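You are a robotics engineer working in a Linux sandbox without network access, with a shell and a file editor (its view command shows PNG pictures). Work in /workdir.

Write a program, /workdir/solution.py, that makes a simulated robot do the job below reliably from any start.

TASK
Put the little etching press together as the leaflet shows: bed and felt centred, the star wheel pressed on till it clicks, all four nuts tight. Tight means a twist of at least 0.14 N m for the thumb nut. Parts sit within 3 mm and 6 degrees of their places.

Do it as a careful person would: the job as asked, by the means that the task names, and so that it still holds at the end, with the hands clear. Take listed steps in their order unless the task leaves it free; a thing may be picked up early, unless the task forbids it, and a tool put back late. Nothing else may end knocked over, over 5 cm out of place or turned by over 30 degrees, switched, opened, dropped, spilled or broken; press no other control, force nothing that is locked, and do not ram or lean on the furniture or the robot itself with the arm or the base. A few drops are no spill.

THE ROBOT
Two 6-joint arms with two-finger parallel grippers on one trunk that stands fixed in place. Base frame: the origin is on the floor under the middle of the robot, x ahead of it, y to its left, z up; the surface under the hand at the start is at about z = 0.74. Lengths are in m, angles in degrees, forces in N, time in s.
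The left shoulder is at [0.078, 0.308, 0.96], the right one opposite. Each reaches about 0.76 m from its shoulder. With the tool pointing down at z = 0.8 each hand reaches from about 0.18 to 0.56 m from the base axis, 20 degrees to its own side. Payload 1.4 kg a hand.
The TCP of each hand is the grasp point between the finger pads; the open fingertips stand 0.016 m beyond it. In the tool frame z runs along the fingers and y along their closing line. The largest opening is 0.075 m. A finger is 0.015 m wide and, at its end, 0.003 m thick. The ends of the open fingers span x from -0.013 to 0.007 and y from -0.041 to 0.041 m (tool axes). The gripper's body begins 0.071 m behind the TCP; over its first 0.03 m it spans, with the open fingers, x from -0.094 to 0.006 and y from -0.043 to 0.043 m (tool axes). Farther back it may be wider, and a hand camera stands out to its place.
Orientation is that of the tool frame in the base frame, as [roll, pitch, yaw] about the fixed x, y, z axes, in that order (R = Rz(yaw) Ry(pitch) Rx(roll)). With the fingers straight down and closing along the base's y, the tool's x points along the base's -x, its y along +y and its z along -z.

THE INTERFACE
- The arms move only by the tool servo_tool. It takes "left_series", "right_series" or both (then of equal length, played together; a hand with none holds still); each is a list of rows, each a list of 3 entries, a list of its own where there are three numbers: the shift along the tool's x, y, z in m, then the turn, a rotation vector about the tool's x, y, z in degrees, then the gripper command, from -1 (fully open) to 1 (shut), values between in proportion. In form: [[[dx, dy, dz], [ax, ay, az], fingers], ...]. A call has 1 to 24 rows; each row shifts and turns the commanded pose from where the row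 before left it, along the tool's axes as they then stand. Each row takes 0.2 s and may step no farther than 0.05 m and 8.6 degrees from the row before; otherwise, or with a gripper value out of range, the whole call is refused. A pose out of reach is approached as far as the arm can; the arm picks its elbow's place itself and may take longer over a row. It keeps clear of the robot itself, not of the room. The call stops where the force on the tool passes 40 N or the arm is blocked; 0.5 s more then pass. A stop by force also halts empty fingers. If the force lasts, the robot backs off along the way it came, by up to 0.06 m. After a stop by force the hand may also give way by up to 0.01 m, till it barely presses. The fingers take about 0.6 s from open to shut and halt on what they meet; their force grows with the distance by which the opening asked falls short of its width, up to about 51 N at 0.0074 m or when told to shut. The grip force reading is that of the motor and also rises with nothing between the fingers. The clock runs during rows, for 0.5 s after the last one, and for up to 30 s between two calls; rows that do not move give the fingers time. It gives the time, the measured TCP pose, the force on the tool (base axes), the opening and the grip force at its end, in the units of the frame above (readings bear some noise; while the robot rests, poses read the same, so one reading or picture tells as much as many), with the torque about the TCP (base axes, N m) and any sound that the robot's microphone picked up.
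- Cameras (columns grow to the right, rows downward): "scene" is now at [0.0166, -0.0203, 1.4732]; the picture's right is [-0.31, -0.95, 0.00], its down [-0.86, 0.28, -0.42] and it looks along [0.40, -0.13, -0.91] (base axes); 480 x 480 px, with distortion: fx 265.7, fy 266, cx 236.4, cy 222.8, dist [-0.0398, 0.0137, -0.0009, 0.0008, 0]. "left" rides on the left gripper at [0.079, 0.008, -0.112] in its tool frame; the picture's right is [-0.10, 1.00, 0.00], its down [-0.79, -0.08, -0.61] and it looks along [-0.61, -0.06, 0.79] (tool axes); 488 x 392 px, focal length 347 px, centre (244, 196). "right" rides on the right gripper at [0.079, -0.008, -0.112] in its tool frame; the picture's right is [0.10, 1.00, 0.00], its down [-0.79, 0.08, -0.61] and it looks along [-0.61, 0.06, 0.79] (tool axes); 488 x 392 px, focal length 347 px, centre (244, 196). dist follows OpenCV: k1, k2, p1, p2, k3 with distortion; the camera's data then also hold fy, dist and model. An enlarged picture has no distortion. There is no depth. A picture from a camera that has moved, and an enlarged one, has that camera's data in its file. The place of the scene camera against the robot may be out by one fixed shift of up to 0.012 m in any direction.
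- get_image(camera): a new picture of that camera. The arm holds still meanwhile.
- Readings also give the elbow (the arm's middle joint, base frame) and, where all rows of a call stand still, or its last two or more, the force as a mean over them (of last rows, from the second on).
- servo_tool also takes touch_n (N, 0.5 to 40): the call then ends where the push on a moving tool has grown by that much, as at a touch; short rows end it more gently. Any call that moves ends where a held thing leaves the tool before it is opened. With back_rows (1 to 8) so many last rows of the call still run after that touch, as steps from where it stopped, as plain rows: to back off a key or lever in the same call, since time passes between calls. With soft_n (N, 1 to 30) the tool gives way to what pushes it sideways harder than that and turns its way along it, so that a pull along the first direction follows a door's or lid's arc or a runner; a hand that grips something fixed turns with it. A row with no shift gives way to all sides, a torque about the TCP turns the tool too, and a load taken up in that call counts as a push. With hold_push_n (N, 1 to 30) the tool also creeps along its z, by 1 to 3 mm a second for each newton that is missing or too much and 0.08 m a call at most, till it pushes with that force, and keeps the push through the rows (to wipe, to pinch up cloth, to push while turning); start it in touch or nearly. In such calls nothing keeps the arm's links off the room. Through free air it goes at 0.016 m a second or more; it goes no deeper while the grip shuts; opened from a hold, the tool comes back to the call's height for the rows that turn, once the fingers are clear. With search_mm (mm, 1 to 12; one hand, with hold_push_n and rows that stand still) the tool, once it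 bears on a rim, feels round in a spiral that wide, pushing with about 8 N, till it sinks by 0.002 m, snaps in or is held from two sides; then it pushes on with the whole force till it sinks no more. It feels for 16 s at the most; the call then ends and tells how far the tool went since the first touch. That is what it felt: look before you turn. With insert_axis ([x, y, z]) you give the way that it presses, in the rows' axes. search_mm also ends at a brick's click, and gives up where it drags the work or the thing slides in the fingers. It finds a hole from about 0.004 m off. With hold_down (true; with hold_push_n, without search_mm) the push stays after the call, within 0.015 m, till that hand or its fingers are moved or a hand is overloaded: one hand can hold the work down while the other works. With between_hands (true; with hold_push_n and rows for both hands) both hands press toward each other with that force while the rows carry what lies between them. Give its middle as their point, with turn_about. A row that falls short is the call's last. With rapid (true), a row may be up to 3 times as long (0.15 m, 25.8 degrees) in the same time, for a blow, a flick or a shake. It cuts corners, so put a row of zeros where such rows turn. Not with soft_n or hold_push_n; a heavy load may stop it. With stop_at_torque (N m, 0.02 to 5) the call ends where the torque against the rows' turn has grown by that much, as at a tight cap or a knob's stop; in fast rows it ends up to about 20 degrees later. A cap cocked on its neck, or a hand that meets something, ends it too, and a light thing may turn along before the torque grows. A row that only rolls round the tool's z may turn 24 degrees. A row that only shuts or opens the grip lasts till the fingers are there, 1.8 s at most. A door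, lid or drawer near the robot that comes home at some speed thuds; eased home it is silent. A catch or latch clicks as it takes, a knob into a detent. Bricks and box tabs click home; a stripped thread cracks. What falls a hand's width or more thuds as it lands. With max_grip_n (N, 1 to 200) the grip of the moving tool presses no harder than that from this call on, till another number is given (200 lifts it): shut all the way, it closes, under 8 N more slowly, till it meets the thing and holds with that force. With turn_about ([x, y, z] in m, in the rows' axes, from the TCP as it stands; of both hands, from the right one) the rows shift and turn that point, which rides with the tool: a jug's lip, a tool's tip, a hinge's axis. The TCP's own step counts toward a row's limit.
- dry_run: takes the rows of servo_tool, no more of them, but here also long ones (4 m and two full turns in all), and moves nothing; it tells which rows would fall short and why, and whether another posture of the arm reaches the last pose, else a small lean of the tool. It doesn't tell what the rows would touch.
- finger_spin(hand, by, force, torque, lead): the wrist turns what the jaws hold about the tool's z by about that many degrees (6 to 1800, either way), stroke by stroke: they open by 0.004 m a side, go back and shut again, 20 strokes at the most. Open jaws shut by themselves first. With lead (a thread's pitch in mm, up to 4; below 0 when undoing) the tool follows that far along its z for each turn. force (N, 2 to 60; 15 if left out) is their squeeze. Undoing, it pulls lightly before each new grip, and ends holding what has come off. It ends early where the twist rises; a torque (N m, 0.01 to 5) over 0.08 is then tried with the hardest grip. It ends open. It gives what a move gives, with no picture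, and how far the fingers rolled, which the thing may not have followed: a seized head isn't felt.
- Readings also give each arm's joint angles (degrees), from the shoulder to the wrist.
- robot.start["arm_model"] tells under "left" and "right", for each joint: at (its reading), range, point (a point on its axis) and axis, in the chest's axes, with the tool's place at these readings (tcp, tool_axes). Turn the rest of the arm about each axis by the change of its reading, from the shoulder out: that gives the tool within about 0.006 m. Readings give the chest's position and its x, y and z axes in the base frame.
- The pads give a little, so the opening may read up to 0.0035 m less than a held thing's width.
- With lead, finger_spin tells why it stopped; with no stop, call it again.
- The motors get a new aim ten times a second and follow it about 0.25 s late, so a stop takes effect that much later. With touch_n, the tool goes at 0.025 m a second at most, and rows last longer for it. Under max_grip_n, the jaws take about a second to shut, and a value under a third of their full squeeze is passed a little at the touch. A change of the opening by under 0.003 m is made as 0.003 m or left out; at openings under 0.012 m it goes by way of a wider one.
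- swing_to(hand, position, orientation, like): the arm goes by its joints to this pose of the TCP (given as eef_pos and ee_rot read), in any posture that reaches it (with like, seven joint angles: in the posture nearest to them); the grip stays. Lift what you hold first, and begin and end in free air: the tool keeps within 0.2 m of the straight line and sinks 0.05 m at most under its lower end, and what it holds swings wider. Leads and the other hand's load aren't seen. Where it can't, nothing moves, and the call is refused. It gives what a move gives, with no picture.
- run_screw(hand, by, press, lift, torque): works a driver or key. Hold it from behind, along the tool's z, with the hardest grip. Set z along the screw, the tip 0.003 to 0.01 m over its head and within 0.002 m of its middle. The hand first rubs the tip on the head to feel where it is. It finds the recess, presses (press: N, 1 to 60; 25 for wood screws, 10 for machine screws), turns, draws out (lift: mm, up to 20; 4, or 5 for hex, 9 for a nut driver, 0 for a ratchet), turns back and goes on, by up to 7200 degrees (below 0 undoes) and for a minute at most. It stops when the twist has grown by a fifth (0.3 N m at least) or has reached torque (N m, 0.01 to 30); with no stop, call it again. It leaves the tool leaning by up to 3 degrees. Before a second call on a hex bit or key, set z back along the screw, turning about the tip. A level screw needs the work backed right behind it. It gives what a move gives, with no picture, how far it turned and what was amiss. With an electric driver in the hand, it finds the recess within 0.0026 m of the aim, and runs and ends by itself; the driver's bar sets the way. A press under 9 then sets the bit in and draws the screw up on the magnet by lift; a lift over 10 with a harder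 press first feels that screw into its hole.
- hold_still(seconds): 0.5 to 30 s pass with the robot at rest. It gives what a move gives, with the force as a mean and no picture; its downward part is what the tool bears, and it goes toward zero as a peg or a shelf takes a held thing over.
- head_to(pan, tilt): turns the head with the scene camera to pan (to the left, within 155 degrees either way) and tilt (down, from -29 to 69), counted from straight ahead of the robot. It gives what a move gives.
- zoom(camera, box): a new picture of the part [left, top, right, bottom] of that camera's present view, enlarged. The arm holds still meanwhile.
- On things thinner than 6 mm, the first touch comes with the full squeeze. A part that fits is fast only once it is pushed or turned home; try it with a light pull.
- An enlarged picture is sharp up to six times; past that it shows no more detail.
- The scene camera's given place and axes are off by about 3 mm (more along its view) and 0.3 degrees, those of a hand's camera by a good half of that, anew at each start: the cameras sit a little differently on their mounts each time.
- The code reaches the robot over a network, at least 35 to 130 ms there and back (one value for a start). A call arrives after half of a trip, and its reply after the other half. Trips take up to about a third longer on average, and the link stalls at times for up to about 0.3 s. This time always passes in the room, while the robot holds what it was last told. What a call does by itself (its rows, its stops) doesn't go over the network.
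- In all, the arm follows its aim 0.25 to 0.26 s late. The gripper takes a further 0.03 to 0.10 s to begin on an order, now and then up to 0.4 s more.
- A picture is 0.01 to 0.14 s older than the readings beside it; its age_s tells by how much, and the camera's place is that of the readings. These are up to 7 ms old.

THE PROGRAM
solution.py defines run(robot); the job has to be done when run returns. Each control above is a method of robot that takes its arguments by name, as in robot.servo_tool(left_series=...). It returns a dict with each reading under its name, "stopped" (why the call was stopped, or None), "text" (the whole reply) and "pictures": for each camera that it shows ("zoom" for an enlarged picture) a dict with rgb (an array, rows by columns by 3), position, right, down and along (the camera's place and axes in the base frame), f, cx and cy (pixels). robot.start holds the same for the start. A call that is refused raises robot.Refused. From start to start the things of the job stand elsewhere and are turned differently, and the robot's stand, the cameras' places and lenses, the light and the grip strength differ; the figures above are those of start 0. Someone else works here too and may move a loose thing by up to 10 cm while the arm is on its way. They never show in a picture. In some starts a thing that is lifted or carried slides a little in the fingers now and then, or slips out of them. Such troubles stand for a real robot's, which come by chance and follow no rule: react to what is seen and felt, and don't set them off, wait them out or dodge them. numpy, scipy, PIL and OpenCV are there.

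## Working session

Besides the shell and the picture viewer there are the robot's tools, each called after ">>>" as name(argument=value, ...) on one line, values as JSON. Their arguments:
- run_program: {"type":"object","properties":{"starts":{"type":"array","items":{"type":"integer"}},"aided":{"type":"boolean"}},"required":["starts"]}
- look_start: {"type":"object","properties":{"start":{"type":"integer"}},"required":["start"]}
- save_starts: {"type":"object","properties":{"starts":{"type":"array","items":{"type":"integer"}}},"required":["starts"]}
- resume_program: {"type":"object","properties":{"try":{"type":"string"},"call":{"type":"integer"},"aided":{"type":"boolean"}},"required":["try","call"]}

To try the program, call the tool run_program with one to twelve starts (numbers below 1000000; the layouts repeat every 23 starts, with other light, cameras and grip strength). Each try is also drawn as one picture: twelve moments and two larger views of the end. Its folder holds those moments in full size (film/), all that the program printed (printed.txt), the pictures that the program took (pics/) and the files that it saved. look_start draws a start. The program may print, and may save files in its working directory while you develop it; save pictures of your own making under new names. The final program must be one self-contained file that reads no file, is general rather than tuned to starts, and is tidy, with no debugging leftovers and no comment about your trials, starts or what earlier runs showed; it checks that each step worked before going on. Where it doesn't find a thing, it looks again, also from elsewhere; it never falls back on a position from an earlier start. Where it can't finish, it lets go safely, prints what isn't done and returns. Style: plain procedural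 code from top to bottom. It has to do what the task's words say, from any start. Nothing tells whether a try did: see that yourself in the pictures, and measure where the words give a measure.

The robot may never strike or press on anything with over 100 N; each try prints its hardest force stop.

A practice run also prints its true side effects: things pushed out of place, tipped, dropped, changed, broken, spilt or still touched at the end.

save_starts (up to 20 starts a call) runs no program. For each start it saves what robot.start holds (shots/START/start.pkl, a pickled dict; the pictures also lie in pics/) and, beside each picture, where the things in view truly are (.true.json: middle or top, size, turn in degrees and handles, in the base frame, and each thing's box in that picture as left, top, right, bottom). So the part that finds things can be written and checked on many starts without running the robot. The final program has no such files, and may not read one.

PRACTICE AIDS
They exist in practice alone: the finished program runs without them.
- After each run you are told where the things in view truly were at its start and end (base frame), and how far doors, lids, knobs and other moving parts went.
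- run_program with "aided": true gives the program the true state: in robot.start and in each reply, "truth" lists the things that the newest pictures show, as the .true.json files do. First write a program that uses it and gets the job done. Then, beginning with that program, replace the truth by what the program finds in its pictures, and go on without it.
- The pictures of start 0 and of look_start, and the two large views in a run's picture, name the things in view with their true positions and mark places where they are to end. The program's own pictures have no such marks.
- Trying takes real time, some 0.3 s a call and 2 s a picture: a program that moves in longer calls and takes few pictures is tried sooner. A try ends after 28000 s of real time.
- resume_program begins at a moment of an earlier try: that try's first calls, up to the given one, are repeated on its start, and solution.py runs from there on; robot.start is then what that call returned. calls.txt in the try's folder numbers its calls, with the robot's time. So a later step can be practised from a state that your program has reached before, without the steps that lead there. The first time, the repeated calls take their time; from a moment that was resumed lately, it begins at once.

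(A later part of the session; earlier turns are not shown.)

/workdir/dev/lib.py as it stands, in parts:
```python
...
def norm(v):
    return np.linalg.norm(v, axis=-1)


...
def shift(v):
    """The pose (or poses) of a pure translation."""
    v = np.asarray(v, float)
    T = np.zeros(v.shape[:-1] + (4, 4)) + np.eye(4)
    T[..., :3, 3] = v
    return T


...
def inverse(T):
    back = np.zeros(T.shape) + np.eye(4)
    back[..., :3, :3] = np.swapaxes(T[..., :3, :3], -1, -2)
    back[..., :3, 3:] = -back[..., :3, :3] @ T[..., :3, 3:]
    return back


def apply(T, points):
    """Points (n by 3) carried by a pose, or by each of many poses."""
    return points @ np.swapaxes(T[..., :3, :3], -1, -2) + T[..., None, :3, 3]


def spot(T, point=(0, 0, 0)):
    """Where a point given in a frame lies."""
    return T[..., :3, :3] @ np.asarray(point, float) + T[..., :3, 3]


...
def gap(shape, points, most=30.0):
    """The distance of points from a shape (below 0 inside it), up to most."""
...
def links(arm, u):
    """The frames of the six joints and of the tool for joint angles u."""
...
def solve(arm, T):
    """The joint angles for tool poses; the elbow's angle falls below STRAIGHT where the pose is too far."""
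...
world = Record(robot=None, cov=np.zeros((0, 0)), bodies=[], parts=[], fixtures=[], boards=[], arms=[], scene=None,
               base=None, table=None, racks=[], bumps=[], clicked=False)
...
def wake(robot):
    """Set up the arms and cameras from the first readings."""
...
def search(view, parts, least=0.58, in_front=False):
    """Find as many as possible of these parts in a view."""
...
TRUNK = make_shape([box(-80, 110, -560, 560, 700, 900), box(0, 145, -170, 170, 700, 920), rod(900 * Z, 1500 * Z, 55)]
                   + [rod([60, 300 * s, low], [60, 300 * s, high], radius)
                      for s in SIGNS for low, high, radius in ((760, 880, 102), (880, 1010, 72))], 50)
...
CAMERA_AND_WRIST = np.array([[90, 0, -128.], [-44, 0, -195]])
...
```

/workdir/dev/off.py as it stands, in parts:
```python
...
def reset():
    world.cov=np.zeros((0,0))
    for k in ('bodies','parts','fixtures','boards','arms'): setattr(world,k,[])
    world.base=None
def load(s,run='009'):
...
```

```bash
cd /workdir; cat src/87*.py src/90*.py
```

```text
# ---------------------------------------------------------------- the wheel and the nuts

NUT_WIDTH, NUT_OPENING, PITCH = 23.2, 32.0, 1.0

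# The twists (N m) at which a nut counts as snug and as tight, and what the joints' friction adds to a reading.
SNUG, TIGHT, DRAG = 0.12, 0.2, 0.09


def hold_down(arm, shunned):
    """Press the base onto the table with an empty hand, clear of the shunned shapes; False if it cannot get there."""
    tools = where(world.base) @ braces()[0]
    costs = reach_cost(arm, tools, [40 * Z]) + braces()[1]
    costs += room_cost(lifted(tools, 8), np.full(len(tools), BRACE_OPENING - 7), obstacles(arm), [20 * Z, 45 * Z])
    costs += (30 - clearance(gripper_shape(BRACE_OPENING), tools, shunned, 30)) / 3
    for i in cheapest(costs, 1):
        set_fingers(arm, BRACE_OPENING)
        travel(arm, lifted(tools[i], 45))
        look(arm.camera, [world.base] + parts_of('cheek'))
        steer(arm, lifted(where(world.base) @ braces()[0][i], 30), 1.5)
        steer(arm, lifted(where(world.base) @ braces()[0][i], 7), 1.5)
        slide(arm, lifted(arm.tool, -10), 3, touch_n=8)
        servo([(arm, [arm.aim] * 8)], hold_push_n=25, hold_down=True)
        return True
    return False


def press(arm, most):
    """Push the wheel along its shaft, harder and harder until it clicks, and ease off again.

    Each joint is given its share of the push, so that the soft wrist keeps its angles and the wheel stays straight.
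    """
    wrist, start, trim = STIFFNESS < 1, arm.read, np.zeros(6)
    for push in np.arange(6, most + 1, 4):
        trim += 0.8 * (start - arm.read)
        aim = np.where(wrist, start + trim, arm.read) + push * push_lead(arm, arm.read, where(world.base))
        poses = in_rows(arm, [forward(arm, aim)])
        stopped = servo([(arm, poses + poses[-1:] * 2)])
        log('press', push, stopped, 'F', arm.force, 'T', arm.torque, 'moved', (arm.read - start).round(1), 'lead', (aim - arm.read).round(1), between(forward(arm, start), forward(arm, arm.read)).round(1))
        if stopped or world.clicked or norm(spot(forward(arm, arm.read)) - spot(forward(arm, start))) > 25:
            break
    slack = np.where(wrist, start, arm.read - 0.3 * push * push_lead(arm, arm.read, where(world.base)))
    servo([(arm, in_rows(arm, forward(arm, np.linspace(solve(arm, arm.aim), slack, 10)[1:])))])


def press_home(arm, seat):
    """Press the wheel on until it clicks, with the other hand holding the base down if a light push does not do."""
    for most in (18, 42, 42):
        if world.clicked:
            return
        lead = push_lead(arm, arm.read, where(world.base))
        aims = [(gripper_shape(22), forward(arm, true_joints(arm) + push * lead)) for push in (0, 12, 24, 36)]
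        braced = most > 20 and hold_down(other(arm), aims)
        press(arm, most)
        if braced:
            withdraw(other(arm))
            park(other(arm))
        loosen(world.base, six((2, 0.01), (0.01, 1)))
        after_contact(arm, seat)


def press_again(wheel):
    """Take hold of the wheel on its shaft and press it home."""
    B, T = where(world.base), where(wheel)
    options = [pick for arm in world.arms for pick in picks(arm, wheel, T, grasps('wheel').costs, 100)]
    costs = np.array([pick.own + work_cost(pick.arm, 'wheel', B, inverse(B) @ T @ pick.hold[None])[0] for pick in options])
    for i in cheapest(costs, 1):
        if grip(wheel, options[i]):
            wheel.seated, seat = False, SEATS['wheel'][0] @ symmetries('wheel', True)
            seat = seat[(seat[:, :3, :3] * (inverse(B) @ T)[:3, :3]).sum((1, 2)).argmax()]
            press_home(options[i].arm, seat)
            release(options[i].arm, Record(seat=seat), 0)


def start_thread(arm):
    """Turn the nut in the hand onto its rod, as far as the wrist goes."""
    B = where(world.base)
    tools = lifted(B, -1.5) @ about_rod(inverse(B) @ arm.tool, np.arange(1, 25) * 7.5)
    free = (leeway(arm, tools) > 2) & (room_along(arm, solve(arm, tools), 3, False) > 1)
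    follow(arm, tools[:max(np.r_[free, False].argmin(), 4)])


def stroke_for(nut):
    """The best stroke on a nut that is right down: the arm, its tool's first pose in the base's frame and the angle."""
    way, B, found = ways('nut', nut.number), where(world.base), []
    for arm, angle in itertools.product(world.arms, (60, 90, 120)):
        costs = work_cost(arm, 'nut', B, way.tools, angle) + grasps('nut').costs[way.index] + 400 / angle
        for i in cheapest(costs, 25):
            tools = B @ about_rod(way.tools[i], np.arange(0, angle + 1, 15))
            room = room_cost(tools, np.full(len(tools), NUT_WIDTH + 2), obstacles(arm, [nut]), [12 * Z]).max()
            found.append(Record(cost=costs[i] + room, arm=arm, tool=way.tools[i], angle=angle))
    for i in cheapest(np.array([stroke.cost for stroke in found]), 1):
        return found[i]
    raise Trouble('no way to turn a nut')


def at_nut(nut, stroke, angles=0.0):
    """The poses of the tool, so far into a stroke, at a nut as it is seen now."""
    return where(world.base) @ shift(spot(nut.T) - spot(SEATS['nut'][nut.number])) @ about_rod(stroke.tool, angles)


def reach_nut(nut, stroke):
    """Bring the open fingers round a nut on its rod."""
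    arm, seat = stroke.arm, SEATS['nut'][nut.number]
    use(arm)
    set_fingers(arm, NUT_OPENING)
    travel(arm, hover_above(arm, at_nut(nut, stroke), NUT_OPENING))
    if not measure(nut, seat, [arm.camera]):
        if not second_look(arm, nut, seat):
            unseat(nut)
            nut.found = False
            raise Trouble('a nut has gone from its rod')
        travel(arm, hover_above(arm, at_nut(nut, stroke), NUT_OPENING))
    steer(arm, lifted(at_nut(nut, stroke), 17), 1.5, 1)
    look(arm.camera, [nut])
    steer(arm, lifted(at_nut(nut, stroke), 14), 1.2)
    if feel_toward(arm, at_nut(nut, stroke), 3):
        raise Trouble('the fingers do not get round a nut')


def turn_nut(nut, stroke, angles, squeeze, torque):
    """Grip a nut, turn it, let go and turn back; say whether it held against the torque."""
    arm = stroke.arm
    steer(arm, at_nut(nut, stroke), 1.5, 1)
    tools = at_nut(nut, stroke, angles)
    arm.aim, arm.fingers = forward(arm, arm.read), 1.0
    stopped = follow(arm, tools, max_grip_n=squeeze, stop_at_torque=torque)
    misses, twist = between(tools, arm.tool), arm.torque[2]
    reached = norm(misses[:, 3:]).argmin()
    log('stroke', nut.number, squeeze, torque, 'STOP' if stopped else '-', angles[reached], arm.torque, arm.force, f'open {arm.opening:.1f}', misses[reached].round(1), f'h {height_over(nut, SEATS["nut"][nut.number]):.2f}')
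    if arm.opening < NUT_WIDTH - 4:
        raise Trouble('the fingers came off a nut')
    if norm(misses[reached, :3]) > 5 or stopped and any(word in stopped for word in ('limit', 'short', 'left the', 'blocked')):
        set_fingers(arm, NUT_OPENING)
        raise Trouble('a stroke on a nut went astray')
    arm.fingers = fingers_for(NUT_OPENING)
    follow(arm, at_nut(nut, stroke, np.linspace(angles[reached], 0, int(angles[reached] / 8) + 2)))
    nut.T = nudge(nut.T, -angles[reached] * np.r_[PITCH / 360 * Z, Z])
    loosen(nut, six((0.1, 0.3), (0.3, 8)))
    look(arm.camera, [nut])
    return bool(stopped) or twist > torque + DRAG


def screw(number, down_to):
    """Turn the nut on a rod until it is down to a height over its seat, or tight; briskly, but slowly once it is snug."""
    mount('nut')
    nut = next(nut for nut in parts_of('nut') if nut.number == number)
    stroke, seat, limit = stroke_for(nut), SEATS['nut'][number], SNUG
    reach_nut(nut, stroke)
    nut.tight = False
    for _ in range(60):
        if nut.tight or height_over(nut, seat) < down_to:
            break
        if nut.snug:
            nut.tight = turn_nut(nut, stroke, np.arange(0, 43, 2.), 200, TIGHT)
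        elif turn_nut(nut, stroke, np.arange(0, stroke.angle + 1, 7.5), 30, limit):
            nut.snug, limit = height_over(nut, seat) < 4, limit + 0.04
    withdraw(stroke.arm)


def off_centre():
    """How far the bed and the felt are from the middle of the press, in the base's axes."""
    return np.array([spot(part.T) * [1, 1, 0] for part in mounted() if part.kind in LAYERS])


def watch_bed(moved, mm):
    """Allow for the bed and the felt having moved by about so much, give or take so many mm along the press."""
    for part in mounted():
        if part.kind in LAYERS:
            part.T = shift(moved * [1, 1, 0]) @ part.T
            loosen(part, np.array([1, 0.3, 0.05, 0.05, 0.05, 0.2]) * mm)


def slide_bed(bed, pick):
    """Take the bed by its sides, and slide it to the middle by sight."""
    arm = pick.arm
    if not reach_for(bed, pick):
        return
    set_fingers(arm, 0, max_grip_n=25)
    moved, stopped = 0 * Z, None
    for _ in range(8):
        watch_bed(moved, 1.5)
        measure(bed, SEATS['bed'][0], [arm.camera, world.scene])
        miss, axes, before = -off_centre().mean(0), where(world.base)[:3, :3], spot(arm.tool)
        if norm(miss) < 0.7 or stopped:
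            break
        stopped = slide(arm, shift(axes @ miss) @ arm.tool, 1, touch_n=14)
        moved = axes.T @ (spot(arm.tool) - before)
    servo([(arm, [nudge(arm.aim, 0.7 * between(arm.aim, forward(arm, arm.read)))])])
    set_fingers(arm, pick.width + 9)
    withdraw(arm)


def centre_bed(within):
    """Look whether the bed and the felt are still in the middle, and slide them back there if not."""
    bed = parts_of('bed')[0]
    for count in range(4):
        watch_bed(0 * Z, 2)
        for arm in world.arms:
            park(arm)
        measure(bed, SEATS['bed'][0], [world.scene])
        any(second_look(arm, bed, SEATS['bed'][0]) for arm in world.arms[::1 if spot(where(bed))[1] > 0 else -1])
        log('centre', off_centre().round(1).tolist())
        if norm(off_centre()).max() < within or norm(off_centre().mean(0)) < 0.8 or count == 3:
            return
        options = [pick for arm in world.arms for pick in picks(arm, bed, where(bed), grasps('bed').costs)]
        if not options:
            raise Trouble('no way to take hold of the bed')
        slide_bed(bed, min(options, key=lambda pick: pick.cost))


# ---------------------------------------------------------------- the job

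def free_hands():
    """Put down what the hands hold, and take them out of the way."""
    for arm in world.arms:
        if room_along(arm, true_joints(arm)[None])[0] < 12:
            withdraw(arm)
        if arm.load:
            stow(arm)
        park(arm)


def attempt(step, *arguments, tries=6):
    """Run a step, and after each trouble free the hands and run it again; False if it never gets through."""
    for count in range(tries):
        try:
            if count:
                free_hands()
            step(*arguments)
            return True
        except Exception as trouble:
            print('Trouble:', trouble)
    return False


def set_down(arm):
    """Lower a load that finds no better place until it bears on something, and leave it there."""
    feel_toward(arm, lifted(arm.tool, TABLE - apply(where(arm.load), arm.load.shape.corners)[:, 2].min()), 4)
    let_go(arm, None)
    withdraw(arm)


def undone():
    """What is not done, in words."""
    left = [f'a {kind} is not in its place' for kind in SEATS if open_seats(kind)]
    left += ['the wheel has not clicked'] * (not world.clicked)
    left += [f'the {kind} is not in the middle' for kind, off in zip(LAYERS, off_centre()) if norm(off) > 3]
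    return left + ['a nut is not tight' for nut in parts_of('nut') if not nut.tight]


def run(robot):
    wake(robot)
    list_parts()
    if attempt(get_ready, tries=3):
        attempt(place_base, tries=4)
        if all(attempt(mount, kind) for kind in SEATS):
            for number in range(len(RODS)):
                attempt(screw, number, 3.2)
            attempt(centre_bed, 1.6, tries=3)
            for number in 2 * list(range(len(RODS))):
                attempt(screw, number, -np.inf)
            attempt(centre_bed, 2.5, tries=2)
    if not attempt(free_hands, tries=3):
        for arm in world.arms:
            if arm.load:
                attempt(set_down, arm, tries=1)
    print('Not done: ' + '; '.join(undone()) if undone() else 'The press is put together.')
```

```bash
cd /workdir; cat dev/x_trunk.py; cat dev/ck.py; cat dev/x_go.py; cat dev/aid.py; cat dev/plan.py; cat build.py
```

```text
def run(robot):
    import pickle
    wake(robot);list_parts()
    rng=np.random.default_rng(1);out=[]
    for k in range(420):
        arm=world.arms[k%2]
        y=rng.uniform(-120,420)*arm.side; z=rng.choice([760,798,798,830,890]); lean=rng.uniform(0,72)
        T0=shift([430,y,z])
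        hd=heading_to(arm,spot(T0))+rng.uniform(-60,60)
        T0=T0@turn(Z,hd)@turn(Y,180-lean)@turn(Z,rng.uniform(-180,180))
        step=7 if lean>45 else 11
        Ts=shift(-np.arange(24)[:,None]*step*X)@T0
        if leeway(arm,Ts[:6]).min()<5: continue
        path=[arm.aim]+list(Ts)
        try: r=robot.dry_run(**{arm.name+'_series':[row_between(A,B,-1) for A,B in zip(path,path[1:])]})
        except Exception as e: print('ref',e); continue
        out.append((k%2,Ts,r['text']))
        if len(out)<4: print(r['text'][:700])
    pickle.dump(out,open('sweeps.pkl','wb'))
    print(len(out))
from off import *
def ck(run,n):
    import glob
    d=glob.glob(f'/workdir/runs/{run}*')[0]
    world.__dict__.update(Up(open(f'{d}/ck_{int(n):04d}.pkl','rb')).load())
import traceback,resource
_adv=advance
def advance(kind):
    _adv(kind);save(kind)
_screw=screw
def screw(n,d):
    log('screw',n,d);_screw(n,d);save('screw')
_fh=free_hands
def free_hands():
    save('trouble?');_fh()
_T=Trouble.__init__
def _init(s,*a):
    _T(s,*a)
    if 'look from' not in a[0]: log('TROUBLE',*a,[f.name for f in traceback.extract_stack()[-5:-1]])
Trouble.__init__=_init
_attempt=attempt
def attempt(step,*a,**k):
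    def f(*a):
        try: step(*a)
        except Trouble: raise
        except Exception: log('EXCEPTION');traceback.print_exc(limit=-4,file=sys.stdout);raise
    return _attempt(f,*a,**k)
_gr=get_ready
def get_ready():
    if getattr(world,'calls0',0): return
    _gr();log(world.red,[spot(b.T) for b in world.boards],[p.kind for p in missing()]);save()
_wake,_lp,_pb=wake,list_parts,place_base
def wake(robot):
    if not restore(robot): _wake(Spy(robot));_lp()
def list_parts(): pass
def place_base():
    if not mounted(): _pb()
_run=run
def run(robot):
    _run(robot);save('end')
    log('END',[(q.kind,seat_miss(q,SEATS[q.kind][q.number]).round(1)[:3].tolist()) for q in mounted()])
    log(f'cpu {time.process_time():.0f} rss {resource.getrusage(0).ru_maxrss/1e3:.0f}')
import pickle,time,os,sys
np.set_printoptions(precision=2,suppress=True,linewidth=200)
NAMES={'press base':'base','side cheek':'cheek','guide roller':'guide','long drive roller':'drive','star wheel':'wheel','press bed':'bed','press felt':'felt','black top roller':'top','pressure block':'block','bridge bar':'bridge','thumb nut':'nut'}
def draw(view,shape,T,things=(),k=1.0,img=None,col=(255,0,255)):
    if img is None: img=cv2.resize(view.rgb,None,fx=k,fy=k,interpolation=cv2.INTER_CUBIC)
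    for u,v in edge_samples(shape,T,view,where(view.camera),things).uv*k-0.5: cv2.circle(img,(int(u*16),int(v*16)),8,col,-1,cv2.LINE_AA,4)
    return img
def sheet(ims,f,cols=2):
    h=max(i.shape[0] for i in ims);w=max(i.shape[1] for i in ims);M=np.zeros((h*((len(ims)+cols-1)//cols),w*cols,3),np.uint8)
    for k,i in enumerate(ims): M[k//cols*h:k//cols*h+i.shape[0],k%cols*w:k%cols*w+i.shape[1]]=i
    cv2.imwrite(f,M[...,::-1])

# ---- development logging
world.shots=[];world.calls=0
def log(*a):
    print(f"[{world.calls} t{world.now:.0f}]",*a,flush=True)
world.now=0;world.truth={}
class Spy:
    def __init__(s,r): s.r=r;s.start=r.start;s.Refused=r.Refused
    def __getattr__(s,n):
        def f(**k):
            r=getattr(s.r,n)(**k);world.calls+=1;world.now=r.get('time',world.now)
            for t in r.get('truth') or []: world.truth[t['name'],t.get('id',tuple(np.round(t['centre'],2)))]=t
            if r.get('truth'): world.newest=r['truth']
            if r.get('stopped'): log('  STOP',n,r['stopped'].split('; the commanded')[0].replace('the force on the tool changed by as much as was asked','touch'))
            keys=('right joints allow','left joints allow','time:','left_','right_','chest','head pan','stopped')
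            extra=[l for l in r['text'].split('\n') if l.strip() and not l.startswith(keys)]
            if n!='zoom' and extra: log('  TEXT',n,' | '.join(extra)[:400])
            return r
        return f
def snap(view,name,parts=None,k=None):
    img=None;k=k or 1.0
    img=cv2.resize(view.rgb,None,fx=k,fy=k,interpolation=cv2.INTER_CUBIC)
    for p in parts or [p for p in world.parts if p.found]:
        if (apply(inverse(where(view.camera))@where(p),p.shape.corners)[:,2]>20).all(): draw(view,p.shape,where(p),screens(p,view),k,img)
    cv2.putText(img,name,(4,16),0,.55,(255,255,0),2)
    cv2.imwrite(f'v_{world.calls:04d}_{name.replace(" ","_")}.jpg',img[...,::-1],[1,88])
def off_truth(p):
    c=spot(where(p),(p.shape.low+p.shape.high)/2);ts=[t for t in getattr(world,'newest',[]) if NAMES.get(t['name'])==p.kind]
    if not ts: return ''
    return min((c-np.array(t['centre'])*1000 for t in ts),key=norm).round(1)
if 'sight' in globals() and __name__!='off' and 'lib' not in sys.modules:
    _sight=sight
    def sight(part,view,*a,**k):
        before=where(part);ok=_sight(part,view,*a,**k);f=part.last
        log('   see',view.camera.name,part.kind,ok,f'{f.score:.2f} n{f.amount:.0f}',f's{f.surprise:.1f} {f.step.round(1)}' if f.score else '',off_truth(part))
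        return ok
    _look=look
    def look(camera,parts,*a,**k):
        r=_look(camera,parts,*a,**k);snap(world.view,camera.name+' '+parts[-1].kind,parts);return r
    _slide=slide
    def slide(arm,goal,*a,**k):
        r=_slide(arm,goal,*a,**k);log('   slide',arm.name,'miss',between(arm.tool,goal).round(1),'F',arm.force);return r

class Pk(pickle.Pickler):
    def persistent_id(s,o):
        if o is Record: return 'R'
        if isinstance(o,Spy): return 'robot'
        if o is getattr(world,'view',0) or o is getattr(world,'overview',0): return 'none'
        for k,v in SHAPES.items():
            if o is v: return k
    def reducer_override(s,o):
        if isinstance(o,Record): return (Record,(),o.__dict__)
        return NotImplemented
class Up(pickle.Unpickler):
    def persistent_load(s,k): return Record if k=='R' else None if k in('robot','none') else SHAPES[k]
def save(name=''):
    with open(f'ck_{world.calls:04d}.pkl','wb') as f: Pk(f).dump(world.__dict__)
    log('checkpoint',name)
def restore(robot):
    if not os.path.exists('/workdir/dev/resume.txt') or robot.start['time']==0: return False
    t,n=open('/workdir/dev/resume.txt').read().split()
    world.__dict__.update(Up(open(f'/workdir/runs/{t}/ck_{int(n):04d}.pkl','rb')).load());world.robot=Spy(robot);world.calls0=world.calls
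    log('restored',robot.start['time']);return True
def traced(name,show=None):
    f=globals()[name]
    def g(*a,**k):
        t0=time.process_time();r=f(*a,**k)
        log(name,show(r,*a,**k) if show else r,f'cpu{time.process_time()-t0:.0f}' if time.process_time()-t0>3 else '');return r
    globals()[name]=g
def P6(T): return between(np.eye(4),T).round(0)
if 'sight' in globals() and __name__!='off' and 'lib' not in sys.modules:
    traced('better_stances',lambda r,*k:f'{[P6(T)[[0,1,5]] for T in r[:2]]}')
    traced('grip',lambda r,p,c:f'{p.kind} {c.arm.name} {r} cost {c.cost:.1f} open {c.arm.opening:.1f} hold {P6(c.hold)} lean {angle_between(c.arm.tool[:3,2],-Z):.0f}')
    traced('lower',lambda r,a,p,*k:f'{r} drop {p.drop} miss {seat_miss(a.load,p.seat).round(1)}')
    traced('line_up',lambda r,a,s,*h:f'miss {seat_miss(a.load,s).round(1)}')
    traced('together',lambda r,A,H,p,*k:f'n {len(p)} {r} '+str([(between(a.tool,p[-1]@h).round(1),a.force) for a,h in zip(A,H)]))
    traced('haul',lambda r,c,p:f'miss {between(where(world.base),p[-1]).round(1)}')
    traced('put_down',lambda r,a,T:f'{P6(T)}')
    traced('release',lambda r,a,p,n:f'{n} '+str([(q.kind,seat_miss(q,SEATS[q.kind][q.number]).round(1)) for q in mounted()][-1:]))
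    traced('draw_nearer',lambda r,p:f'{r} {P6(where(p))}');traced('set_aside',lambda r,p,*k:f'{r} {p.kind}');traced('register',lambda r,p,v,f:f'{p.kind} q{f.quality:.2f} {P6(where(p))}');traced('push_in',lambda r,a,*k,**kk:f'{r and r[:60]} {k} F {a.force} T {a.torque} miss {seat_miss(a.load,world.seat_now).round(1)}')
    traced('measure',lambda r,p,s,c:(setattr(world,'seat_now',s),f'{r} {p.kind} miss {seat_miss(p,s).round(1)} in hand {P6(p.T) if is_arm(p.on) else ""}')[1])
    traced('arrive',lambda r,a,g,u:f'{between(a.tool,g).round(1)}');traced('hold_down',lambda r,a,s:f'{r} F {a.force}')
    _nr=note_reply;world.wrench=[]
    def note_reply(reply):
        r=_nr(reply)
        world.wrench.append((world.calls,bool(reply['stopped']),[(solve(a,a.aim),a.read.copy(),a.force,a.torque) for a in world.arms]))
        return r
from off import *
from col import truth_pose
import json,glob
def truths(s):
    T={}
    for f in glob.glob(f'/workdir/shots/{s}/pics/*.true.json'):
        d=json.load(open(f))
        for t in (d if isinstance(d,list) else d.get('things',d)): T[t['name'],tuple(t['centre'])]=t
    return list(T.values())
STAND={0:(0,0)}
for v,ks in {(0,50):(1,5,12),(50,50):(7,17),(50,100):(13,),(100,100):(6,8,10,14),(100,150):(2,),(150,150):(16,),(100,200):(4,9,11,15,18),(100,250):(3,19)}.items():
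    for k in ks: STAND[k]=v
NOM=dict(base=[(420,-150,744,0)],cheek=[(555,60,749,90),(555,170,749,90)],guide=[(400,28,756,90),(400,80,756,90)],drive=[(382,-327,764,-90)],wheel=[(335,-480,749,45)],bed=[(552,-415,762,90)],felt=[(470,-440,759.5,90)],top=[(385,-389,764,90)],block=[(381,218,763,144),(395,140,763,90)],bridge=[(475,60,762,90),(475,170,762,90)],nut=[(297,223,756,0),(295,171,756,0),(438,120,756,0),(330,60,756,0)])
def scene(s):
    reset();st=pickle.load(open('/workdir/shots/0/start.pkl','rb'))
    class R: start=st
    wake(R)
    for a in world.arms:
        a.read=solve(a,shift([200,500*a.side,1010])@pointing(40*a.side,10));a.tool=forward(a,a.read)
    d=np.r_[STAND[s],0];world.d=d
    for c in ((440,110),(445,-410)): world.boards.append(add_body(shift(np.r_[c,TABLE]+d),six(1,1),shape=make_shape([box(-150,150,-120,120,0,9)],4)))
    world.fixtures.append(Record(shape=make_shape([box(630,1000,-420,30,740,1020)],50),T=shift(d),on=None,found=True))
    world.rim=np.array([[245,-900,740],[245,700,740],[1000,700,740],[1000,-900,740.]])+d;world.table=ConvexHull(world.rim[:,:2]).equations
    ts=truths(s);guessed=[]
    for k,noms in NOM.items():
        mine=[t for t in ts if NAMES.get(t['name'])==k];poses=[]
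        for t in mine:
            T=truth_pose(t)
            if k in('block','nut') and t['tilt']>20: T=grounded(SHAPES[k],T@turn(X,90))
            poses.append(T)
        for n in sorted(noms,key=lambda n:-min([norm(spot(T)-n[:3]-d) for T in poses],default=0)):
            if len(poses)<len(noms): poses.append(shift(n[:3]+d)@turn(Z,n[3]));guessed.append(k)
        for T in poses: world.parts.append(add_body(T,six(1,1),kind=k,shape=SHAPES[k],found=True,seated=False,number=None,sought=False));world.base=world.parts[0]
    world.base=world.parts[0];world.racks=[(p.shape,where(p)) for p in world.parts if p.kind in RACKED];return guessed
def sim(s):
    g=scene(s);t0=time.time();o=[f'{P6(where(world.base))[[0,1,5]]}']
    places=stances();costs=job_costs(places);best=cheapest(costs,3);o.append('best '+' '.join(f'{P6(places[i])[[0,1,5]]}{costs[i]:.0f}' for i in best))
    for _ in range(5):
        goals=better_stances(places,costs)
        if not len(goals): break
        for goal in goals:
            if carry_picks(straight_path(goal)): world.base.T=goal;o.append(f'MOVE{P6(goal)[[0,1,5]]}');break
        else:
            lib.clear_and_haul=lambda pk,path,sw:(setattr(world.base,'T',path[-1]),o.append(f'PULL{pk[0].arm.name[0]}{P6(path[-1])[[0,1,5]]}'))
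            if not pull_nearer(): o.append('NOCARRY');break
    o.append(f'J{job_costs(where(world.base)[None])[0]:.0f}')
    for kind in SEATS:
      while open_seats(kind):
        n=open_seats(kind)[0];loose=[p for p in parts_of(kind) if not p.seated]
        if kind=='wheel': o.append(f"strays {[p.kind for p in blockers(where(world.base)[None],True)]}")
        c=sorted([(c,p) for p in loose for c in direct_picks(p,n,where(p))[:4]],key=lambda x:x[0].cost);p=loose[0];q=None
        for c0,p0 in c:
            q=seat_plan(c0.arm,p0,n,c0.square,c0.width)
            if q: p=p0;o.append(f"{kind} {c0.arm.name[0]}{c0.cost:.0f}"+(f" d{q.drop:.0f}" if q.drop else ''));break
        if not q:
            pl=free_places(p,shunned_by_base());ow=onward_costs(p,pl,where(world.base));c1=detour_picks(p,pl,ow) if len(pl) else [];o.append(f"{kind} {'NOSEAT ' if c else ''}VIA({len(pl)},{ow.min():.0f}) "+(f"{c1[0].arm.name[0]}{c1[0].cost:.0f}" if c1 else 'NONE'))
            if not c1 and kind in RAISED and getattr(p,'drawn',0)<2:
                h=min(hooks(p),key=lambda h:h.cost,default=None);p.drawn=getattr(p,'drawn',0)+1
                if h: o.append(f'HOOK {h.arm.name[0]}{h.cost:.0f} lean{angle_between(h.tools[0,:3,2],-Z):.0f} end{h.tools[0,0,3]:.0f} turn{yaw_of(h.swing):.0f}');p.T=p.T@h.swing;continue
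        p.T=SEATS[kind][n];p.on=world.base;p.seated=True;p.number=n
    print(s,STAND[s],'guessed',g,' | '.join(o),f'{time.time()-t0:.0f}s\n',flush=True)
if __name__=='__main__':
    for a in sys.argv[1:]: sim(int(a))
import sys,glob,re
src=''.join(open(f).read() for f in sorted(glob.glob('/workdir/src/*.py')))
open('/workdir/dev/lib.py','w').write(src)
if len(sys.argv)>1:
    src+='\n\nimport sys;sys.path.insert(0,"/workdir/dev")\n'+open('/workdir/dev/aid.py').read()+'\n'+open(sys.argv[1]).read()
open('/workdir/solution.py','w').write(src)
print(len(src.split('\n')),'lines')
```

```bash
cd /workdir/dev; cat off.py; cat > trunk2.py <<'E'
from off import *
import re,collections
S=pickle.load(open('/workdir/runs/036_start0/sweeps.pkl','rb'))
reset();st=pickle.load(open('/workdir/shots/0/start.pkl','rb'))
class R: start=st
wake(R)
C=collections.Counter()
for k,Ts,t in S:
    m=re.search(r'\(row (\d+): ([^;)]*)',t)
    C[re.sub(r'[\d.]+','N',m.group(2)) if m else t[:50]]+=1
for k,v in C.most_common(): print(v,k)
print(S[0][2]);print(S[5][2])
E
python3 trunk2.py
```

```text
from lib import *
exec(open('/workdir/dev/aid.py').read())
import lib
def reset():
    world.cov=np.zeros((0,0))
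    for k in ('bodies','parts','fixtures','boards','arms'): setattr(world,k,[])
    world.base=None
def load(s,run='009'):
    st,tiles,truth,reply,wide=pickle.load(open(f'/workdir/runs/{run}_start{s}/cap.pkl','rb'))
    reset()
    class R: start=st
    wake(R);note_reply(reply)
    T={}
    for tl in truth:
        for t in tl or []: T[(t['name'],tuple(t['centre']))]=t
    return tiles,list(T.values()),wide
def mosaic(tiles,f=1200):
    spans=np.array([[(np.array(c)-[t['cx'],t['cy']])/t['f']*f for c in ([0,0],t['rgb'].shape[1::-1])] for t in tiles])
    low=np.floor(spans[:,0].min(0));size=np.ceil(spans[:,1].max(0)-low).astype(int)
    rgb=np.zeros((size[1],size[0],3),np.uint8)
    for t,(a,b) in zip(tiles,spans-low):
        k=f/t['f'];i,j=np.ceil(a+2).astype(int),np.floor(b-2).astype(int)
        M=np.array([[k,0,0],[0,k,0]]);M[:,2]=a-i+0.5*k-0.5
        rgb[i[1]:j[1],i[0]:j[0]]=cv2.warpAffine(t['rgb'],M,tuple(map(int,j-i)),flags=cv2.INTER_CUBIC,borderMode=cv2.BORDER_REPLICATE)
    return make_view(world.scene,rgb,f,-low)
if __name__=='__main__':
    ims=[]
    for s in (3,16):
        tiles,truth,wide=load(s);v=mosaic(tiles);print(v.size,[round(t['f']) for t in tiles],[t['name'] for t in truth]);ims.append(cv2.resize(v.rgb,None,fx=.65,fy=.65,interpolation=cv2.INTER_AREA))
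    sheet(ims,'/tmp/a.png',1)
371 the arm would meet the robot's body
106 every row is in reach
55 joint N at its end (N is at the shoulder
4 joint N, N at its end (N is at the shoulder
4 the arm would meet the other arm
every row is in reach
left hand would fall short: row 12, 13, 14, 15, 16, 17, 18, 19, 20, 21, 22, 23, 24 (row 12: the arm would meet the robot's body; short by 0.005 m and 0.0 degrees; no clear posture reaches the last pose from here)
```

```bash
cd /workdir/dev; cat > trunk2.py <<'E'
from off import *
import re,collections
S=pickle.load(open('/workdir/runs/036_start0/sweeps.pkl','rb'))
reset();st=pickle.load(open('/workdir/shots/0/start.pkl','rb'))
class R: start=st
wake(R)
B=[];OK=[]
for k,Ts,t in S:
    m=re.search(r'\(row (\d+): ([^;)]*)(?:; short by ([\d.]+) m and ([\d.]+))?',t)
    n=int(m.group(1))-1 if m else 24
    OK+=[(k,T) for T in Ts[:n]]
    if m and 'body' in m.group(2) and n>0:
        sh=float(m.group(3))*1000
        step=norm(spot(Ts[1])-spot(Ts[0]))
        B.append((k,shift(min(sh,step)*X)@Ts[n],sh,float(m.group(4))))
print(len(B),len(OK))
pickle.dump((B,OK),open('/tmp/trunk.pkl','wb'))
for k,T,sh,an in B[:70]:
    a=world.arms[k];u=solve(a,T);fr=links(a,u)
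    M=np.diag([1,a.side,1])
    g=gap(TRUNK,apply(T,CAMERA_AND_WRIST),155.)
    print(a.name[0],sh,an,'tcp',(M@spot(T)).round(),'cam',(M@spot(T,CAMERA_AND_WRIST[0])).round(),'wr',(M@spot(T,CAMERA_AND_WRIST[1])).round(),'j4',(M@spot(fr[3])).round(),'gap',g.round(),u.round())
E
python3 trunk2.py
```

```text
371 10011
r 12.0 0.0 tcp [221.  44. 830.] cam [ 83.  74. 898.] wr [ 151.    7. 1014.] j4 [ 163.   18. 1063.] gap [-22.  94.] [ 70.  17. 123.  33.  32.  42.]
r 4.0 0.0 tcp [301. 410. 798.] cam [149. 414. 762.] wr [139. 451. 907.] j4 [133. 401. 946.] gap [39. 29.] [-54.  26. 170. -64. -58. -22.]
l 6.0 0.0 tcp [238. -99. 830.] cam [327.   5. 906.] wr [ 218.  -11. 1009.] j4 [ 201.    5. 1050.] gap [155.  89.] [-65.  24. 117.  11.  18.  81.]
l 5.0 0.0 tcp [358. -17. 798.] cam [273.  42. 915.] wr [173. -57. 863.] j4 [185. -20. 913.] gap [128.  28.] [-69.  49. 115. -15. -57.  81.]
l 12.0 0.0 tcp [243. 269. 798.] cam [210. 384. 898.] wr [190. 268. 991.] j4 [ 175.  268. 1034.] gap [68. 64.] [-15. -18. 166.  13.   8.  72.]
r 5.0 0.0 tcp [295. 315. 890.] cam [180. 216. 851.] wr [ 179.  195. 1000.] j4 [ 165.  234. 1052.] gap [45. 80.] [ 32. -21. 163.   7.  65.  49.]
r 5.0 0.0 tcp [323. 376. 798.] cam [169. 390. 821.] wr [216. 496. 917.] j4 [222. 467. 974.] gap [ 42. 106.] [-46.  24. 145.  -4. -58. -14.]
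r 6.0 0.0 tcp [216. 326. 830.] cam [131. 383. 948.] wr [ 208.  280. 1025.] j4 [ 200.  284. 1069.] gap [39. 78.] [  7. -20. 157.  32.   5. -41.]
l 8.0 0.0 tcp [240. 253. 830.] cam [131. 279. 939.] wr [ 244.  353. 1003.] j4 [ 242.  339. 1051.] gap [  4. 122.] [ 12.  -4. 151.  27.  28.  -8.]
r 12.0 0.0 tcp [232. 107. 760.] cam [215. 209. 878.] wr [216.  82. 958.] j4 [ 213.   87. 1002.] gap [70. 71.] [ 54.  21. 137.  15.   1. -32.]
l 12.0 0.0 tcp [287. 272. 798.] cam [154. 247. 876.] wr [250. 199. 980.] j4 [ 244.  216. 1027.] gap [  6. 105.] [-25.   5. 150.  11. -28. -13.]
r 12.0 0.0 tcp [276. 318. 830.] cam [254. 404. 959.] wr [ 180.  280. 1001.] j4 [ 161.  284. 1042.] gap [115.  51.] [   9.  -26.  168.   14.    3. -104.]
l 8.0 0.0 tcp [262. 418. 760.] cam [175. 368. 880.] wr [236. 488. 946.] j4 [240. 479. 992.] gap [ 31. 126.] [ 45.  22. 139.  15.  18. -10.]
r 6.0 0.0 tcp [317. 292. 798.] cam [172. 242. 831.] wr [244. 181. 947.] j4 [236. 208. 997.] gap [25. 99.] [ 28.  12. 153.  -6.  47.  17.]
l 9.0 0.0 tcp [296. 107. 798.] cam [291. 189. 932.] wr [165. 109. 949.] j4 [163. 132. 992.] gap [146.  29.] [-58.  14. 153. -13. -21.  86.]
r 10.0 0.0 tcp [231. 272. 830.] cam [118. 335. 918.] wr [ 172.  238. 1018.] j4 [ 159.  251. 1060.] gap [-4. 55.] [ 26. -28. 164.  21.  12. -22.]
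l 14.0 0.0 tcp [276. -61. 760.] cam [169. -23. 868.] wr [293.   3. 949.] j4 [281.  14. 991.] gap [ 24. 148.] [-52.  38. 111.  12.   5. -54.]
r 5.0 0.0 tcp [323. 191. 798.] cam [184. 220. 863.] wr [233. 361. 854.] j4 [193. 328. 889.] gap [46. 85.] [-12.  51. 163. -87. -55.  73.]
r 9.0 0.0 tcp [296. -78. 798.] cam [285.  -8. 937.] wr [156. -84. 940.] j4 [166. -65. 987.] gap [140.  20.] [ 74.  41. 105.  16.  31. -75.]
l 7.0 0.0 tcp [195. 153. 798.] cam [ 65. 144. 885.] wr [167. 141. 995.] j4 [ 169.  153. 1042.] gap [-26.  75.] [-53.  -2. 152.  20. -19. -53.]
r 7.0 0.0 tcp [290. -40. 830.] cam [224. 101. 851.] wr [115.  15. 910.] j4 [122.  65. 934.] gap [ 79. -10.] [ 75.  35. 142. -60.  41. -55.]
l 9.0 0.0 tcp [263. 218. 890.] cam [122. 251. 948.] wr [ 204.  292. 1066.] j4 [ 178.  287. 1104.] gap [ 9. 72.] [ -6. -32. 154.  24.  17. -14.]
r 7.0 0.0 tcp [217. 388. 830.] cam [134. 344. 955.] wr [ 212.  455. 1018.] j4 [ 217.  450. 1064.] gap [ 14. 118.] [-44.   0. 143.  37. -14.   4.]
r 10.0 0.0 tcp [311. 207. 798.] cam [166. 265. 794.] wr [213. 330. 921.] j4 [173. 309. 952.] gap [13. 57.] [ -4.  22. 173. -67. -40.  10.]
r 5.0 0.0 tcp [323. 172. 830.] cam [167. 174. 845.] wr [203. 253. 968.] j4 [167. 263. 993.] gap [22. 81.] [ 19.  -2. 172. -46.  -3.  38.]
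l 12.0 0.0 tcp [188. 267. 890.] cam [ 129.  210. 1023.] wr [ 195.  332. 1079.] j4 [ 194.  327. 1124.] gap [42. 69.] [ 12. -29. 148.  58.   9. -46.]
l 10.0 0.0 tcp [253. 204. 760.] cam [241. 146. 905.] wr [195. 286. 933.] j4 [181. 283. 976.] gap [96. 53.] [  -8.    9.  171.  -16.   10. -114.]
r 5.0 0.0 tcp [215. -76. 830.] cam [130.  10. 930.] wr [ 200.  -78. 1029.] j4 [ 200.  -66. 1074.] gap [ 10. 109.] [69. 33. 96. 38.  9. 20.]
r 6.0 0.0 tcp [289. -70. 798.] cam [329.  82. 799.] wr [209.  89. 888.] j4 [178. 121. 906.] gap [155.  64.] [ 57.  42. 148. -78. -17. -65.]
l 5.0 0.0 tcp [303. -49. 760.] cam [180. -96. 844.] wr [257. -28. 953.] j4 [260. -14. 999.] gap [ 35. 112.] [-58.  38. 107.  21. -21. -86.]
l 13.0 0.0 tcp [232. 242. 798.] cam [221. 177. 940.] wr [216. 322. 981.] j4 [ 214.  316. 1026.] gap [76. 87.] [  6.  -5. 160.  21.  11. -85.]
l 14.0 0.0 tcp [221. 288. 798.] cam [138. 365. 905.] wr [215. 276. 997.] j4 [ 206.  275. 1042.] gap [25. 86.] [-10. -11. 160.  20.   4.  37.]
r 9.0 0.0 tcp [318. 181. 760.] cam [173. 162. 817.] wr [239. 214. 941.] j4 [217. 228. 978.] gap [28. 94.] [ 24.  15. 159. -29.   9.  40.]
l 7.0 0.0 tcp [276. 402. 798.] cam [125. 444. 803.] wr [173. 519. 923.] j4 [199. 512. 982.] gap [15. 63.] [ 57.  24. 140.  24.  60.  58.]
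r 9.0 0.0 tcp [318. 183. 798.] cam [168. 204. 838.] wr [214. 133. 962.] j4 [ 208.  162. 1006.] gap [34. 69.] [ 43.  11. 151. -11.  35.  10.]
l 4.0 0.0 tcp [269. 391. 798.] cam [233. 383. 950.] wr [151. 503. 915.] j4 [171. 500. 967.] gap [90. 41.] [ 61.  25. 146.  17.  41. -59.]
r 9.0 0.0 tcp [230. -77. 760.] cam [ 153. -114.  891.] wr [218.  12. 939.] j4 [211.  26. 981.] gap [ 8. 73.] [ 61.  32. 124.   4.   2. 116.]
r 7.0 0.0 tcp [283. 172. 798.] cam [323. 265. 917.] wr [222. 181. 988.] j4 [ 211.  186. 1032.] gap [155.  77.] [ 37.   1. 152.  12.  -4. -95.]
l 6.0 0.0 tcp [216. 373. 798.] cam [ 96. 427. 883.] wr [190. 391. 995.] j4 [ 187.  379. 1041.] gap [-14.  87.] [ 32. -11. 159.  20.  19.  53.]
l 5.0 0.0 tcp [309. 330. 798.] cam [229. 314. 932.] wr [183. 189. 863.] j4 [178. 221. 917.] gap [69. 38.] [-34.  39. 165. -46. -57.  89.]
r 10.0 0.0 tcp [275. 239. 760.] cam [169. 277. 869.] wr [275. 222. 959.] j4 [ 268.  227. 1004.] gap [ 13. 129.] [ 19.  14. 147.   8.   3.  -5.]
l 7.0 0.0 tcp [239. 253. 798.] cam [162. 293. 928.] wr [199. 153. 966.] j4 [ 208.  162. 1014.] gap [31. 54.] [-43.   8. 151.  21. -26.  23.]
l 5.0 0.0 tcp [314. 262. 798.] cam [172. 291. 858.] wr [256. 336. 974.] j4 [ 234.  322. 1016.] gap [ 12. 100.] [  7.   3. 157.  -9.  24.  -4.]
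r 7.0 0.0 tcp [206. 168. 798.] cam [ 99. 198. 908.] wr [208. 147. 997.] j4 [ 207.  154. 1042.] gap [ 8. 77.] [ 45.   3. 147.  23.   9.  23.]
l 10.0 0.0 tcp [187. 180. 830.] cam [ 79. 197. 942.] wr [ 198.  166. 1029.] j4 [ 197.  172. 1074.] gap [ 27. 109.] [-43.  -8. 148.  35.  -7. -30.]
l 6.0 0.0 tcp [249. -30. 760.] cam [ 175. -101.  879.] wr [235.  14. 955.] j4 [ 235.   21. 1000.] gap [30. 90.] [ -58.   32.  119.   21.   -8. -114.]
r 9.0 0.0 tcp [276. 314. 830.] cam [182. 338. 953.] wr [163. 470. 883.] j4 [193. 466. 942.] gap [58. 53.] [-51.  31. 150.  15. -63.  38.]
l 4.0 0.0 tcp [313. -67. 798.] cam [ 179. -116.  863.] wr [239. -49. 983.] j4 [ 244.  -30. 1029.] gap [34. 94.] [-61.  35. 104.  25. -29. -88.]
l 5.0 0.0 tcp [ 193. -109.  798.] cam [ 72. -87. 894.] wr [182. -52. 989.] j4 [ 181.  -35. 1032.] gap [-26.  69.] [-70.  31. 110.  18. -10. -74.]
r 12.0 0.0 tcp [254. 357. 760.] cam [238. 268. 888.] wr [195. 399. 946.] j4 [190. 390. 991.] gap [82. 67.] [-35.   8. 162.  -2.  -8.  68.]
l 12.0 0.0 tcp [188. 382. 830.] cam [ 87. 391. 949.] wr [ 208.  346. 1026.] j4 [ 201.  346. 1070.] gap [25. 85.] [ 18. -18. 156.  34.  -5.  34.]
r 7.0 0.0 tcp [239. -73. 798.] cam [ 135. -122.  904.] wr [184.  -1. 976.] j4 [ 186.   18. 1020.] gap [-10.  56.] [ 66.  25. 124.  10.  17. 117.]
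l 4.0 0.0 tcp [192.  53. 890.] cam [ 87. 121. 984.] wr [  86.  -16. 1045.] j4 [ 104.  -17. 1096.] gap [64. 34.] [-82.  17. 114.  53. -39. -12.]
l 9.0 0.0 tcp [252. -45. 798.] cam [205.  94. 852.] wr [173.  11. 973.] j4 [ 168.   38. 1009.] gap [60. 53.] [-68.  23. 131. -11. -10.  22.]
r 9.0 0.0 tcp [274. 149. 798.] cam [258. 277. 888.] wr [191. 177. 978.] j4 [ 174.  192. 1017.] gap [98. 58.] [ 43.  -2. 160.  -9.  -1. -63.]
l 8.0 0.0 tcp [218. -25. 798.] cam [167. -86. 933.] wr [244.  29. 989.] j4 [ 241.   31. 1034.] gap [22. 99.] [ -56.   25.  119.   31.    3. -111.]
r 4.0 0.0 tcp [269. 330. 760.] cam [183. 209. 808.] wr [209. 272. 941.] j4 [191. 288. 986.] gap [39. 61.] [  5.   5. 168. -17.  30.  57.]
r 5.0 0.0 tcp [259. 413. 830.] cam [209. 483. 961.] wr [167. 343. 993.] j4 [ 148.  334. 1033.] gap [99. 45.] [ -21.  -27.  171.    8.   -2. -118.]
l 4.0 0.0 tcp [322. 324. 830.] cam [171. 327. 872.] wr [226. 420. 976.] j4 [ 213.  391. 1022.] gap [ 16. 104.] [ 31.   2. 156.  -7.  42.  -4.]
r 7.0 0.0 tcp [217. 193. 830.] cam [105. 113. 904.] wr [ 171.  174. 1024.] j4 [ 175.  188. 1071.] gap [-16.  98.] [ 44. -15. 153.  33.  26.  81.]
l 7.0 0.0 tcp [206. 339. 890.] cam [ 180.  416. 1023.] wr [ 159.  277. 1074.] j4 [ 150.  283. 1119.] gap [98. 64.] [-11. -42. 154.  56.  -8.  83.]
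r 4.0 0.0 tcp [225. 384. 830.] cam [176. 309. 958.] wr [ 202.  443. 1020.] j4 [ 204.  437. 1065.] gap [ 45. 120.] [-44.  -4. 147.  33. -11.  30.]
r 9.0 0.0 tcp [230. 269. 798.] cam [156. 342. 915.] wr [223. 235. 995.] j4 [ 217.  239. 1040.] gap [35. 78.] [ 21.  -5. 156.  21.   3. -33.]
r 5.0 0.0 tcp [182.  34. 798.] cam [ 79.  58. 914.] wr [205.  90. 989.] j4 [ 197.   99. 1032.] gap [-6. 69.] [ 56.  12. 140.  12.  -4.  62.]
l 10.0 0.0 tcp [286.  52. 760.] cam [174. 122. 844.] wr [280. 116. 949.] j4 [263. 126. 990.] gap [ 29. 135.] [-41.  24. 136.  -6.   8. -25.]
r 7.0 0.0 tcp [206. -29. 830.] cam [143. -82. 963.] wr [ 235.   21. 1021.] j4 [ 232.   23. 1066.] gap [ 43. 101.] [ 58.  21. 116.  38.  -3. 105.]
l 7.0 0.0 tcp [332. 261. 760.] cam [256. 127. 786.] wr [177. 215. 878.] j4 [154. 251. 918.] gap [111.  44.] [-28.  44. 172. -78. -47. -99.]
l 9.0 0.0 tcp [274. 173. 798.] cam [287. 320. 850.] wr [209. 264. 964.] j4 [ 182.  257. 1007.] gap [127.  84.] [-19.  -5. 167. -12.  31.  86.]
r 6.0 0.0 tcp [238. 286. 830.] cam [233. 203. 963.] wr [ 196.  337. 1019.] j4 [ 190.  333. 1063.] gap [88. 72.] [-14. -21. 159.  33.  -5.  87.]
l 5.0 0.0 tcp [379. 323. 760.] cam [262. 370. 853.] wr [233. 223. 852.] j4 [201. 251. 884.] gap [115.  88.] [-19.  51. 160. -82. -33.  84.]
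```

```bash
cd /workdir/dev; cat > trunk3.py <<'E'
from off import *
B,OK=pickle.load(open('/tmp/trunk.pkl','rb'))
reset();st=pickle.load(open('/workdir/shots/0/start.pkl','rb'))
class R: start=st
wake(R)
M=np.diag([1,-1,1,1.]);L=world.arms[0]
def mir(k,T): return T if k==0 else M@T@M
TB=np.array([mir(k,T) for k,T,_,_ in B]);TO=np.array([mir(k,T) for k,T in OK])
sh=np.array([b[2] for b in B]);print(np.histogram(sh,range(0,22,2)))
# what does short tell: boundary between last ok row and failing row
TO=TO[spot(TO)[:,0]<400]
FB,FO=links(L,solve(L,TB)),links(L,solve(L,TO));print(len(TO))
pts=[(6,np.array(p,float)) for p in itertools.product((-90,-60,-44,-20,0,30,60,90),(-40,0,40),(0,-40,-80,-110,-130,-160,-200))]
pts+=[(3,np.array(p,float)) for p in itertools.product((-60,-30,0,30),(0,),(-30,0,40,74,110))]
pts+=[(2,np.array([-60,0,z],float)) for z in (100,170,245)]
PB=np.array([spot(FB[j],p) for j,p in pts]);PO=np.array([spot(FO[j],p) for j,p in pts])
def seg(P,a,b):
    d=b-a;t=np.clip(((P-a)@d)/max(d@d,1e-9),0,1);return norm(P-a-t[...,None]*d)
body=[]
for x in (0,30,60,90):
  for z1 in (760,800,840,880,920,960,1000):
    body.append((np.array([x,300,600.]),np.array([x,300,z1])))
    body.append((np.array([x,-500,z1*1.]),np.array([x,500,z1*1.])))
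    for y in (60,120,170): body.append((np.array([x,-y,z1*1.]),np.array([x,y,z1*1.])))
  body.append((np.array([x,0,600.]),np.array([x,0,1500.])))
  for y in(60,120): body.append((np.array([x,y,600.]),np.array([x,y,920.])))
S=[];info=[]
for a,b in body:
    t=seg(PO,a,b).min(1);S.append(seg(PB,a,b)-t[:,None]);info+=[(pts[i],a,b,t[i]) for i in range(len(pts))]
# upper arm and turret
for j,a,b in ((1,0*Z,264*Z),(1,0*Z,120*Z),(0,0*Z,0*Z),(0,20*X,20*X),(0,50*X-40*Z,50*X-40*Z),(0,50*X-80*Z,50*X-80*Z)):
    loc=lambda P,F:np.einsum('nij,pnj->pni',inverse(F[j])[:,:3,:3],P)+inverse(F[j])[:,:3,3]
    t=seg(loc(PO,FO),a,b).min(1);S.append(seg(loc(PB,FB),a,b)-t[:,None]);info+=[(pts[i],j,(a,b),t[i]) for i in range(len(pts))]
S=np.concatenate(S);cur=np.full(len(TB),200.)
f=lambda s:np.sqrt(np.maximum(s,4))
for it in range(14):
    g=f(np.minimum(S,cur)).sum(1);i=g.argmin();cur=np.minimum(cur,S[i]);print(info[i],(S[i]<8).sum(),np.percentile(cur,[50,75,90,97,100]).round())
E
python3 trunk3.py
```

```text
(array([ 0,  5, 91, 76, 64, 57, 56, 22,  0,  0]), array([ 0,  2,  4,  6,  8, 10, 12, 14, 16, 18, 20]))
8026
((2, array([-60.,   0., 100.])), 1, (array([0., 0., 0.]), array([  0.,   0., 264.])), np.float64(66.03919320615063)) 13 [36. 48. 51. 51. 51.]
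((6, array([  0., -40., -40.])), array([  60., -500.,  800.]), array([ 60., 500., 800.]), np.float64(121.91120207497177)) 25 [28. 40. 50. 51. 51.]
((6, array([-20.,  40., -40.])), array([  90., -500.,  800.]), array([ 90., 500., 800.]), np.float64(103.34736350560601)) 13 [22. 37. 49. 51. 51.]
((6, array([  90.,   40., -160.])), array([  90., -500.,  840.]), array([ 90., 500., 840.]), np.float64(40.18823540830208)) 9 [19. 32. 45. 51. 51.]
((6, array([-60., -40., -40.])), array([  90., -170.,  760.]), array([ 90., 170., 760.]), np.float64(107.68339577041742)) 7 [17. 27. 39. 48. 51.]
((3, array([0., 0., 0.])), array([  90., -500.,  800.]), array([ 90., 500., 800.]), np.float64(133.75380549290887)) 19 [16. 25. 34. 44. 51.]
((6, array([  90.,    0., -130.])), 1, (array([0., 0., 0.]), array([  0.,   0., 264.])), np.float64(54.318369390294635)) 12 [14. 23. 31. 43. 51.]
((6, array([ -90.,    0., -160.])), array([   0., -500.,  800.]), array([  0., 500., 800.]), np.float64(163.11456637432642)) 11 [13. 23. 29. 40. 51.]
((6, array([  90.,    0., -160.])), array([ 90., -60., 840.]), array([ 90.,  60., 840.]), np.float64(57.852661013496075)) 6 [12. 22. 28. 37. 47.]
((6, array([-20., -40., -40.])), array([  0., 300., 600.]), array([  0, 300, 800]), np.float64(195.13887402013611)) 12 [12. 21. 28. 37. 47.]
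((6, array([  90.,  -40., -200.])), array([  90., -500.,  880.]), array([ 90., 500., 880.]), np.float64(7.838694474029607)) 5 [12. 21. 27. 36. 47.]
((6, array([-44., -40.,   0.])), array([  90., -500.,  760.]), array([ 90., 500., 760.]), np.float64(103.29036352087546)) 6 [12. 20. 27. 36. 47.]
((6, array([  60.,  -40., -130.])), array([ 90., 300., 600.]), array([ 90, 300, 800]), np.float64(91.97659404451161)) 8 [11. 19. 27. 36. 47.]
((6, array([ -20.,   40., -110.])), array([  60., -500.,  840.]), array([ 60., 500., 840.]), np.float64(117.01823186953004)) 18 [10. 19. 26. 36. 47.]
```

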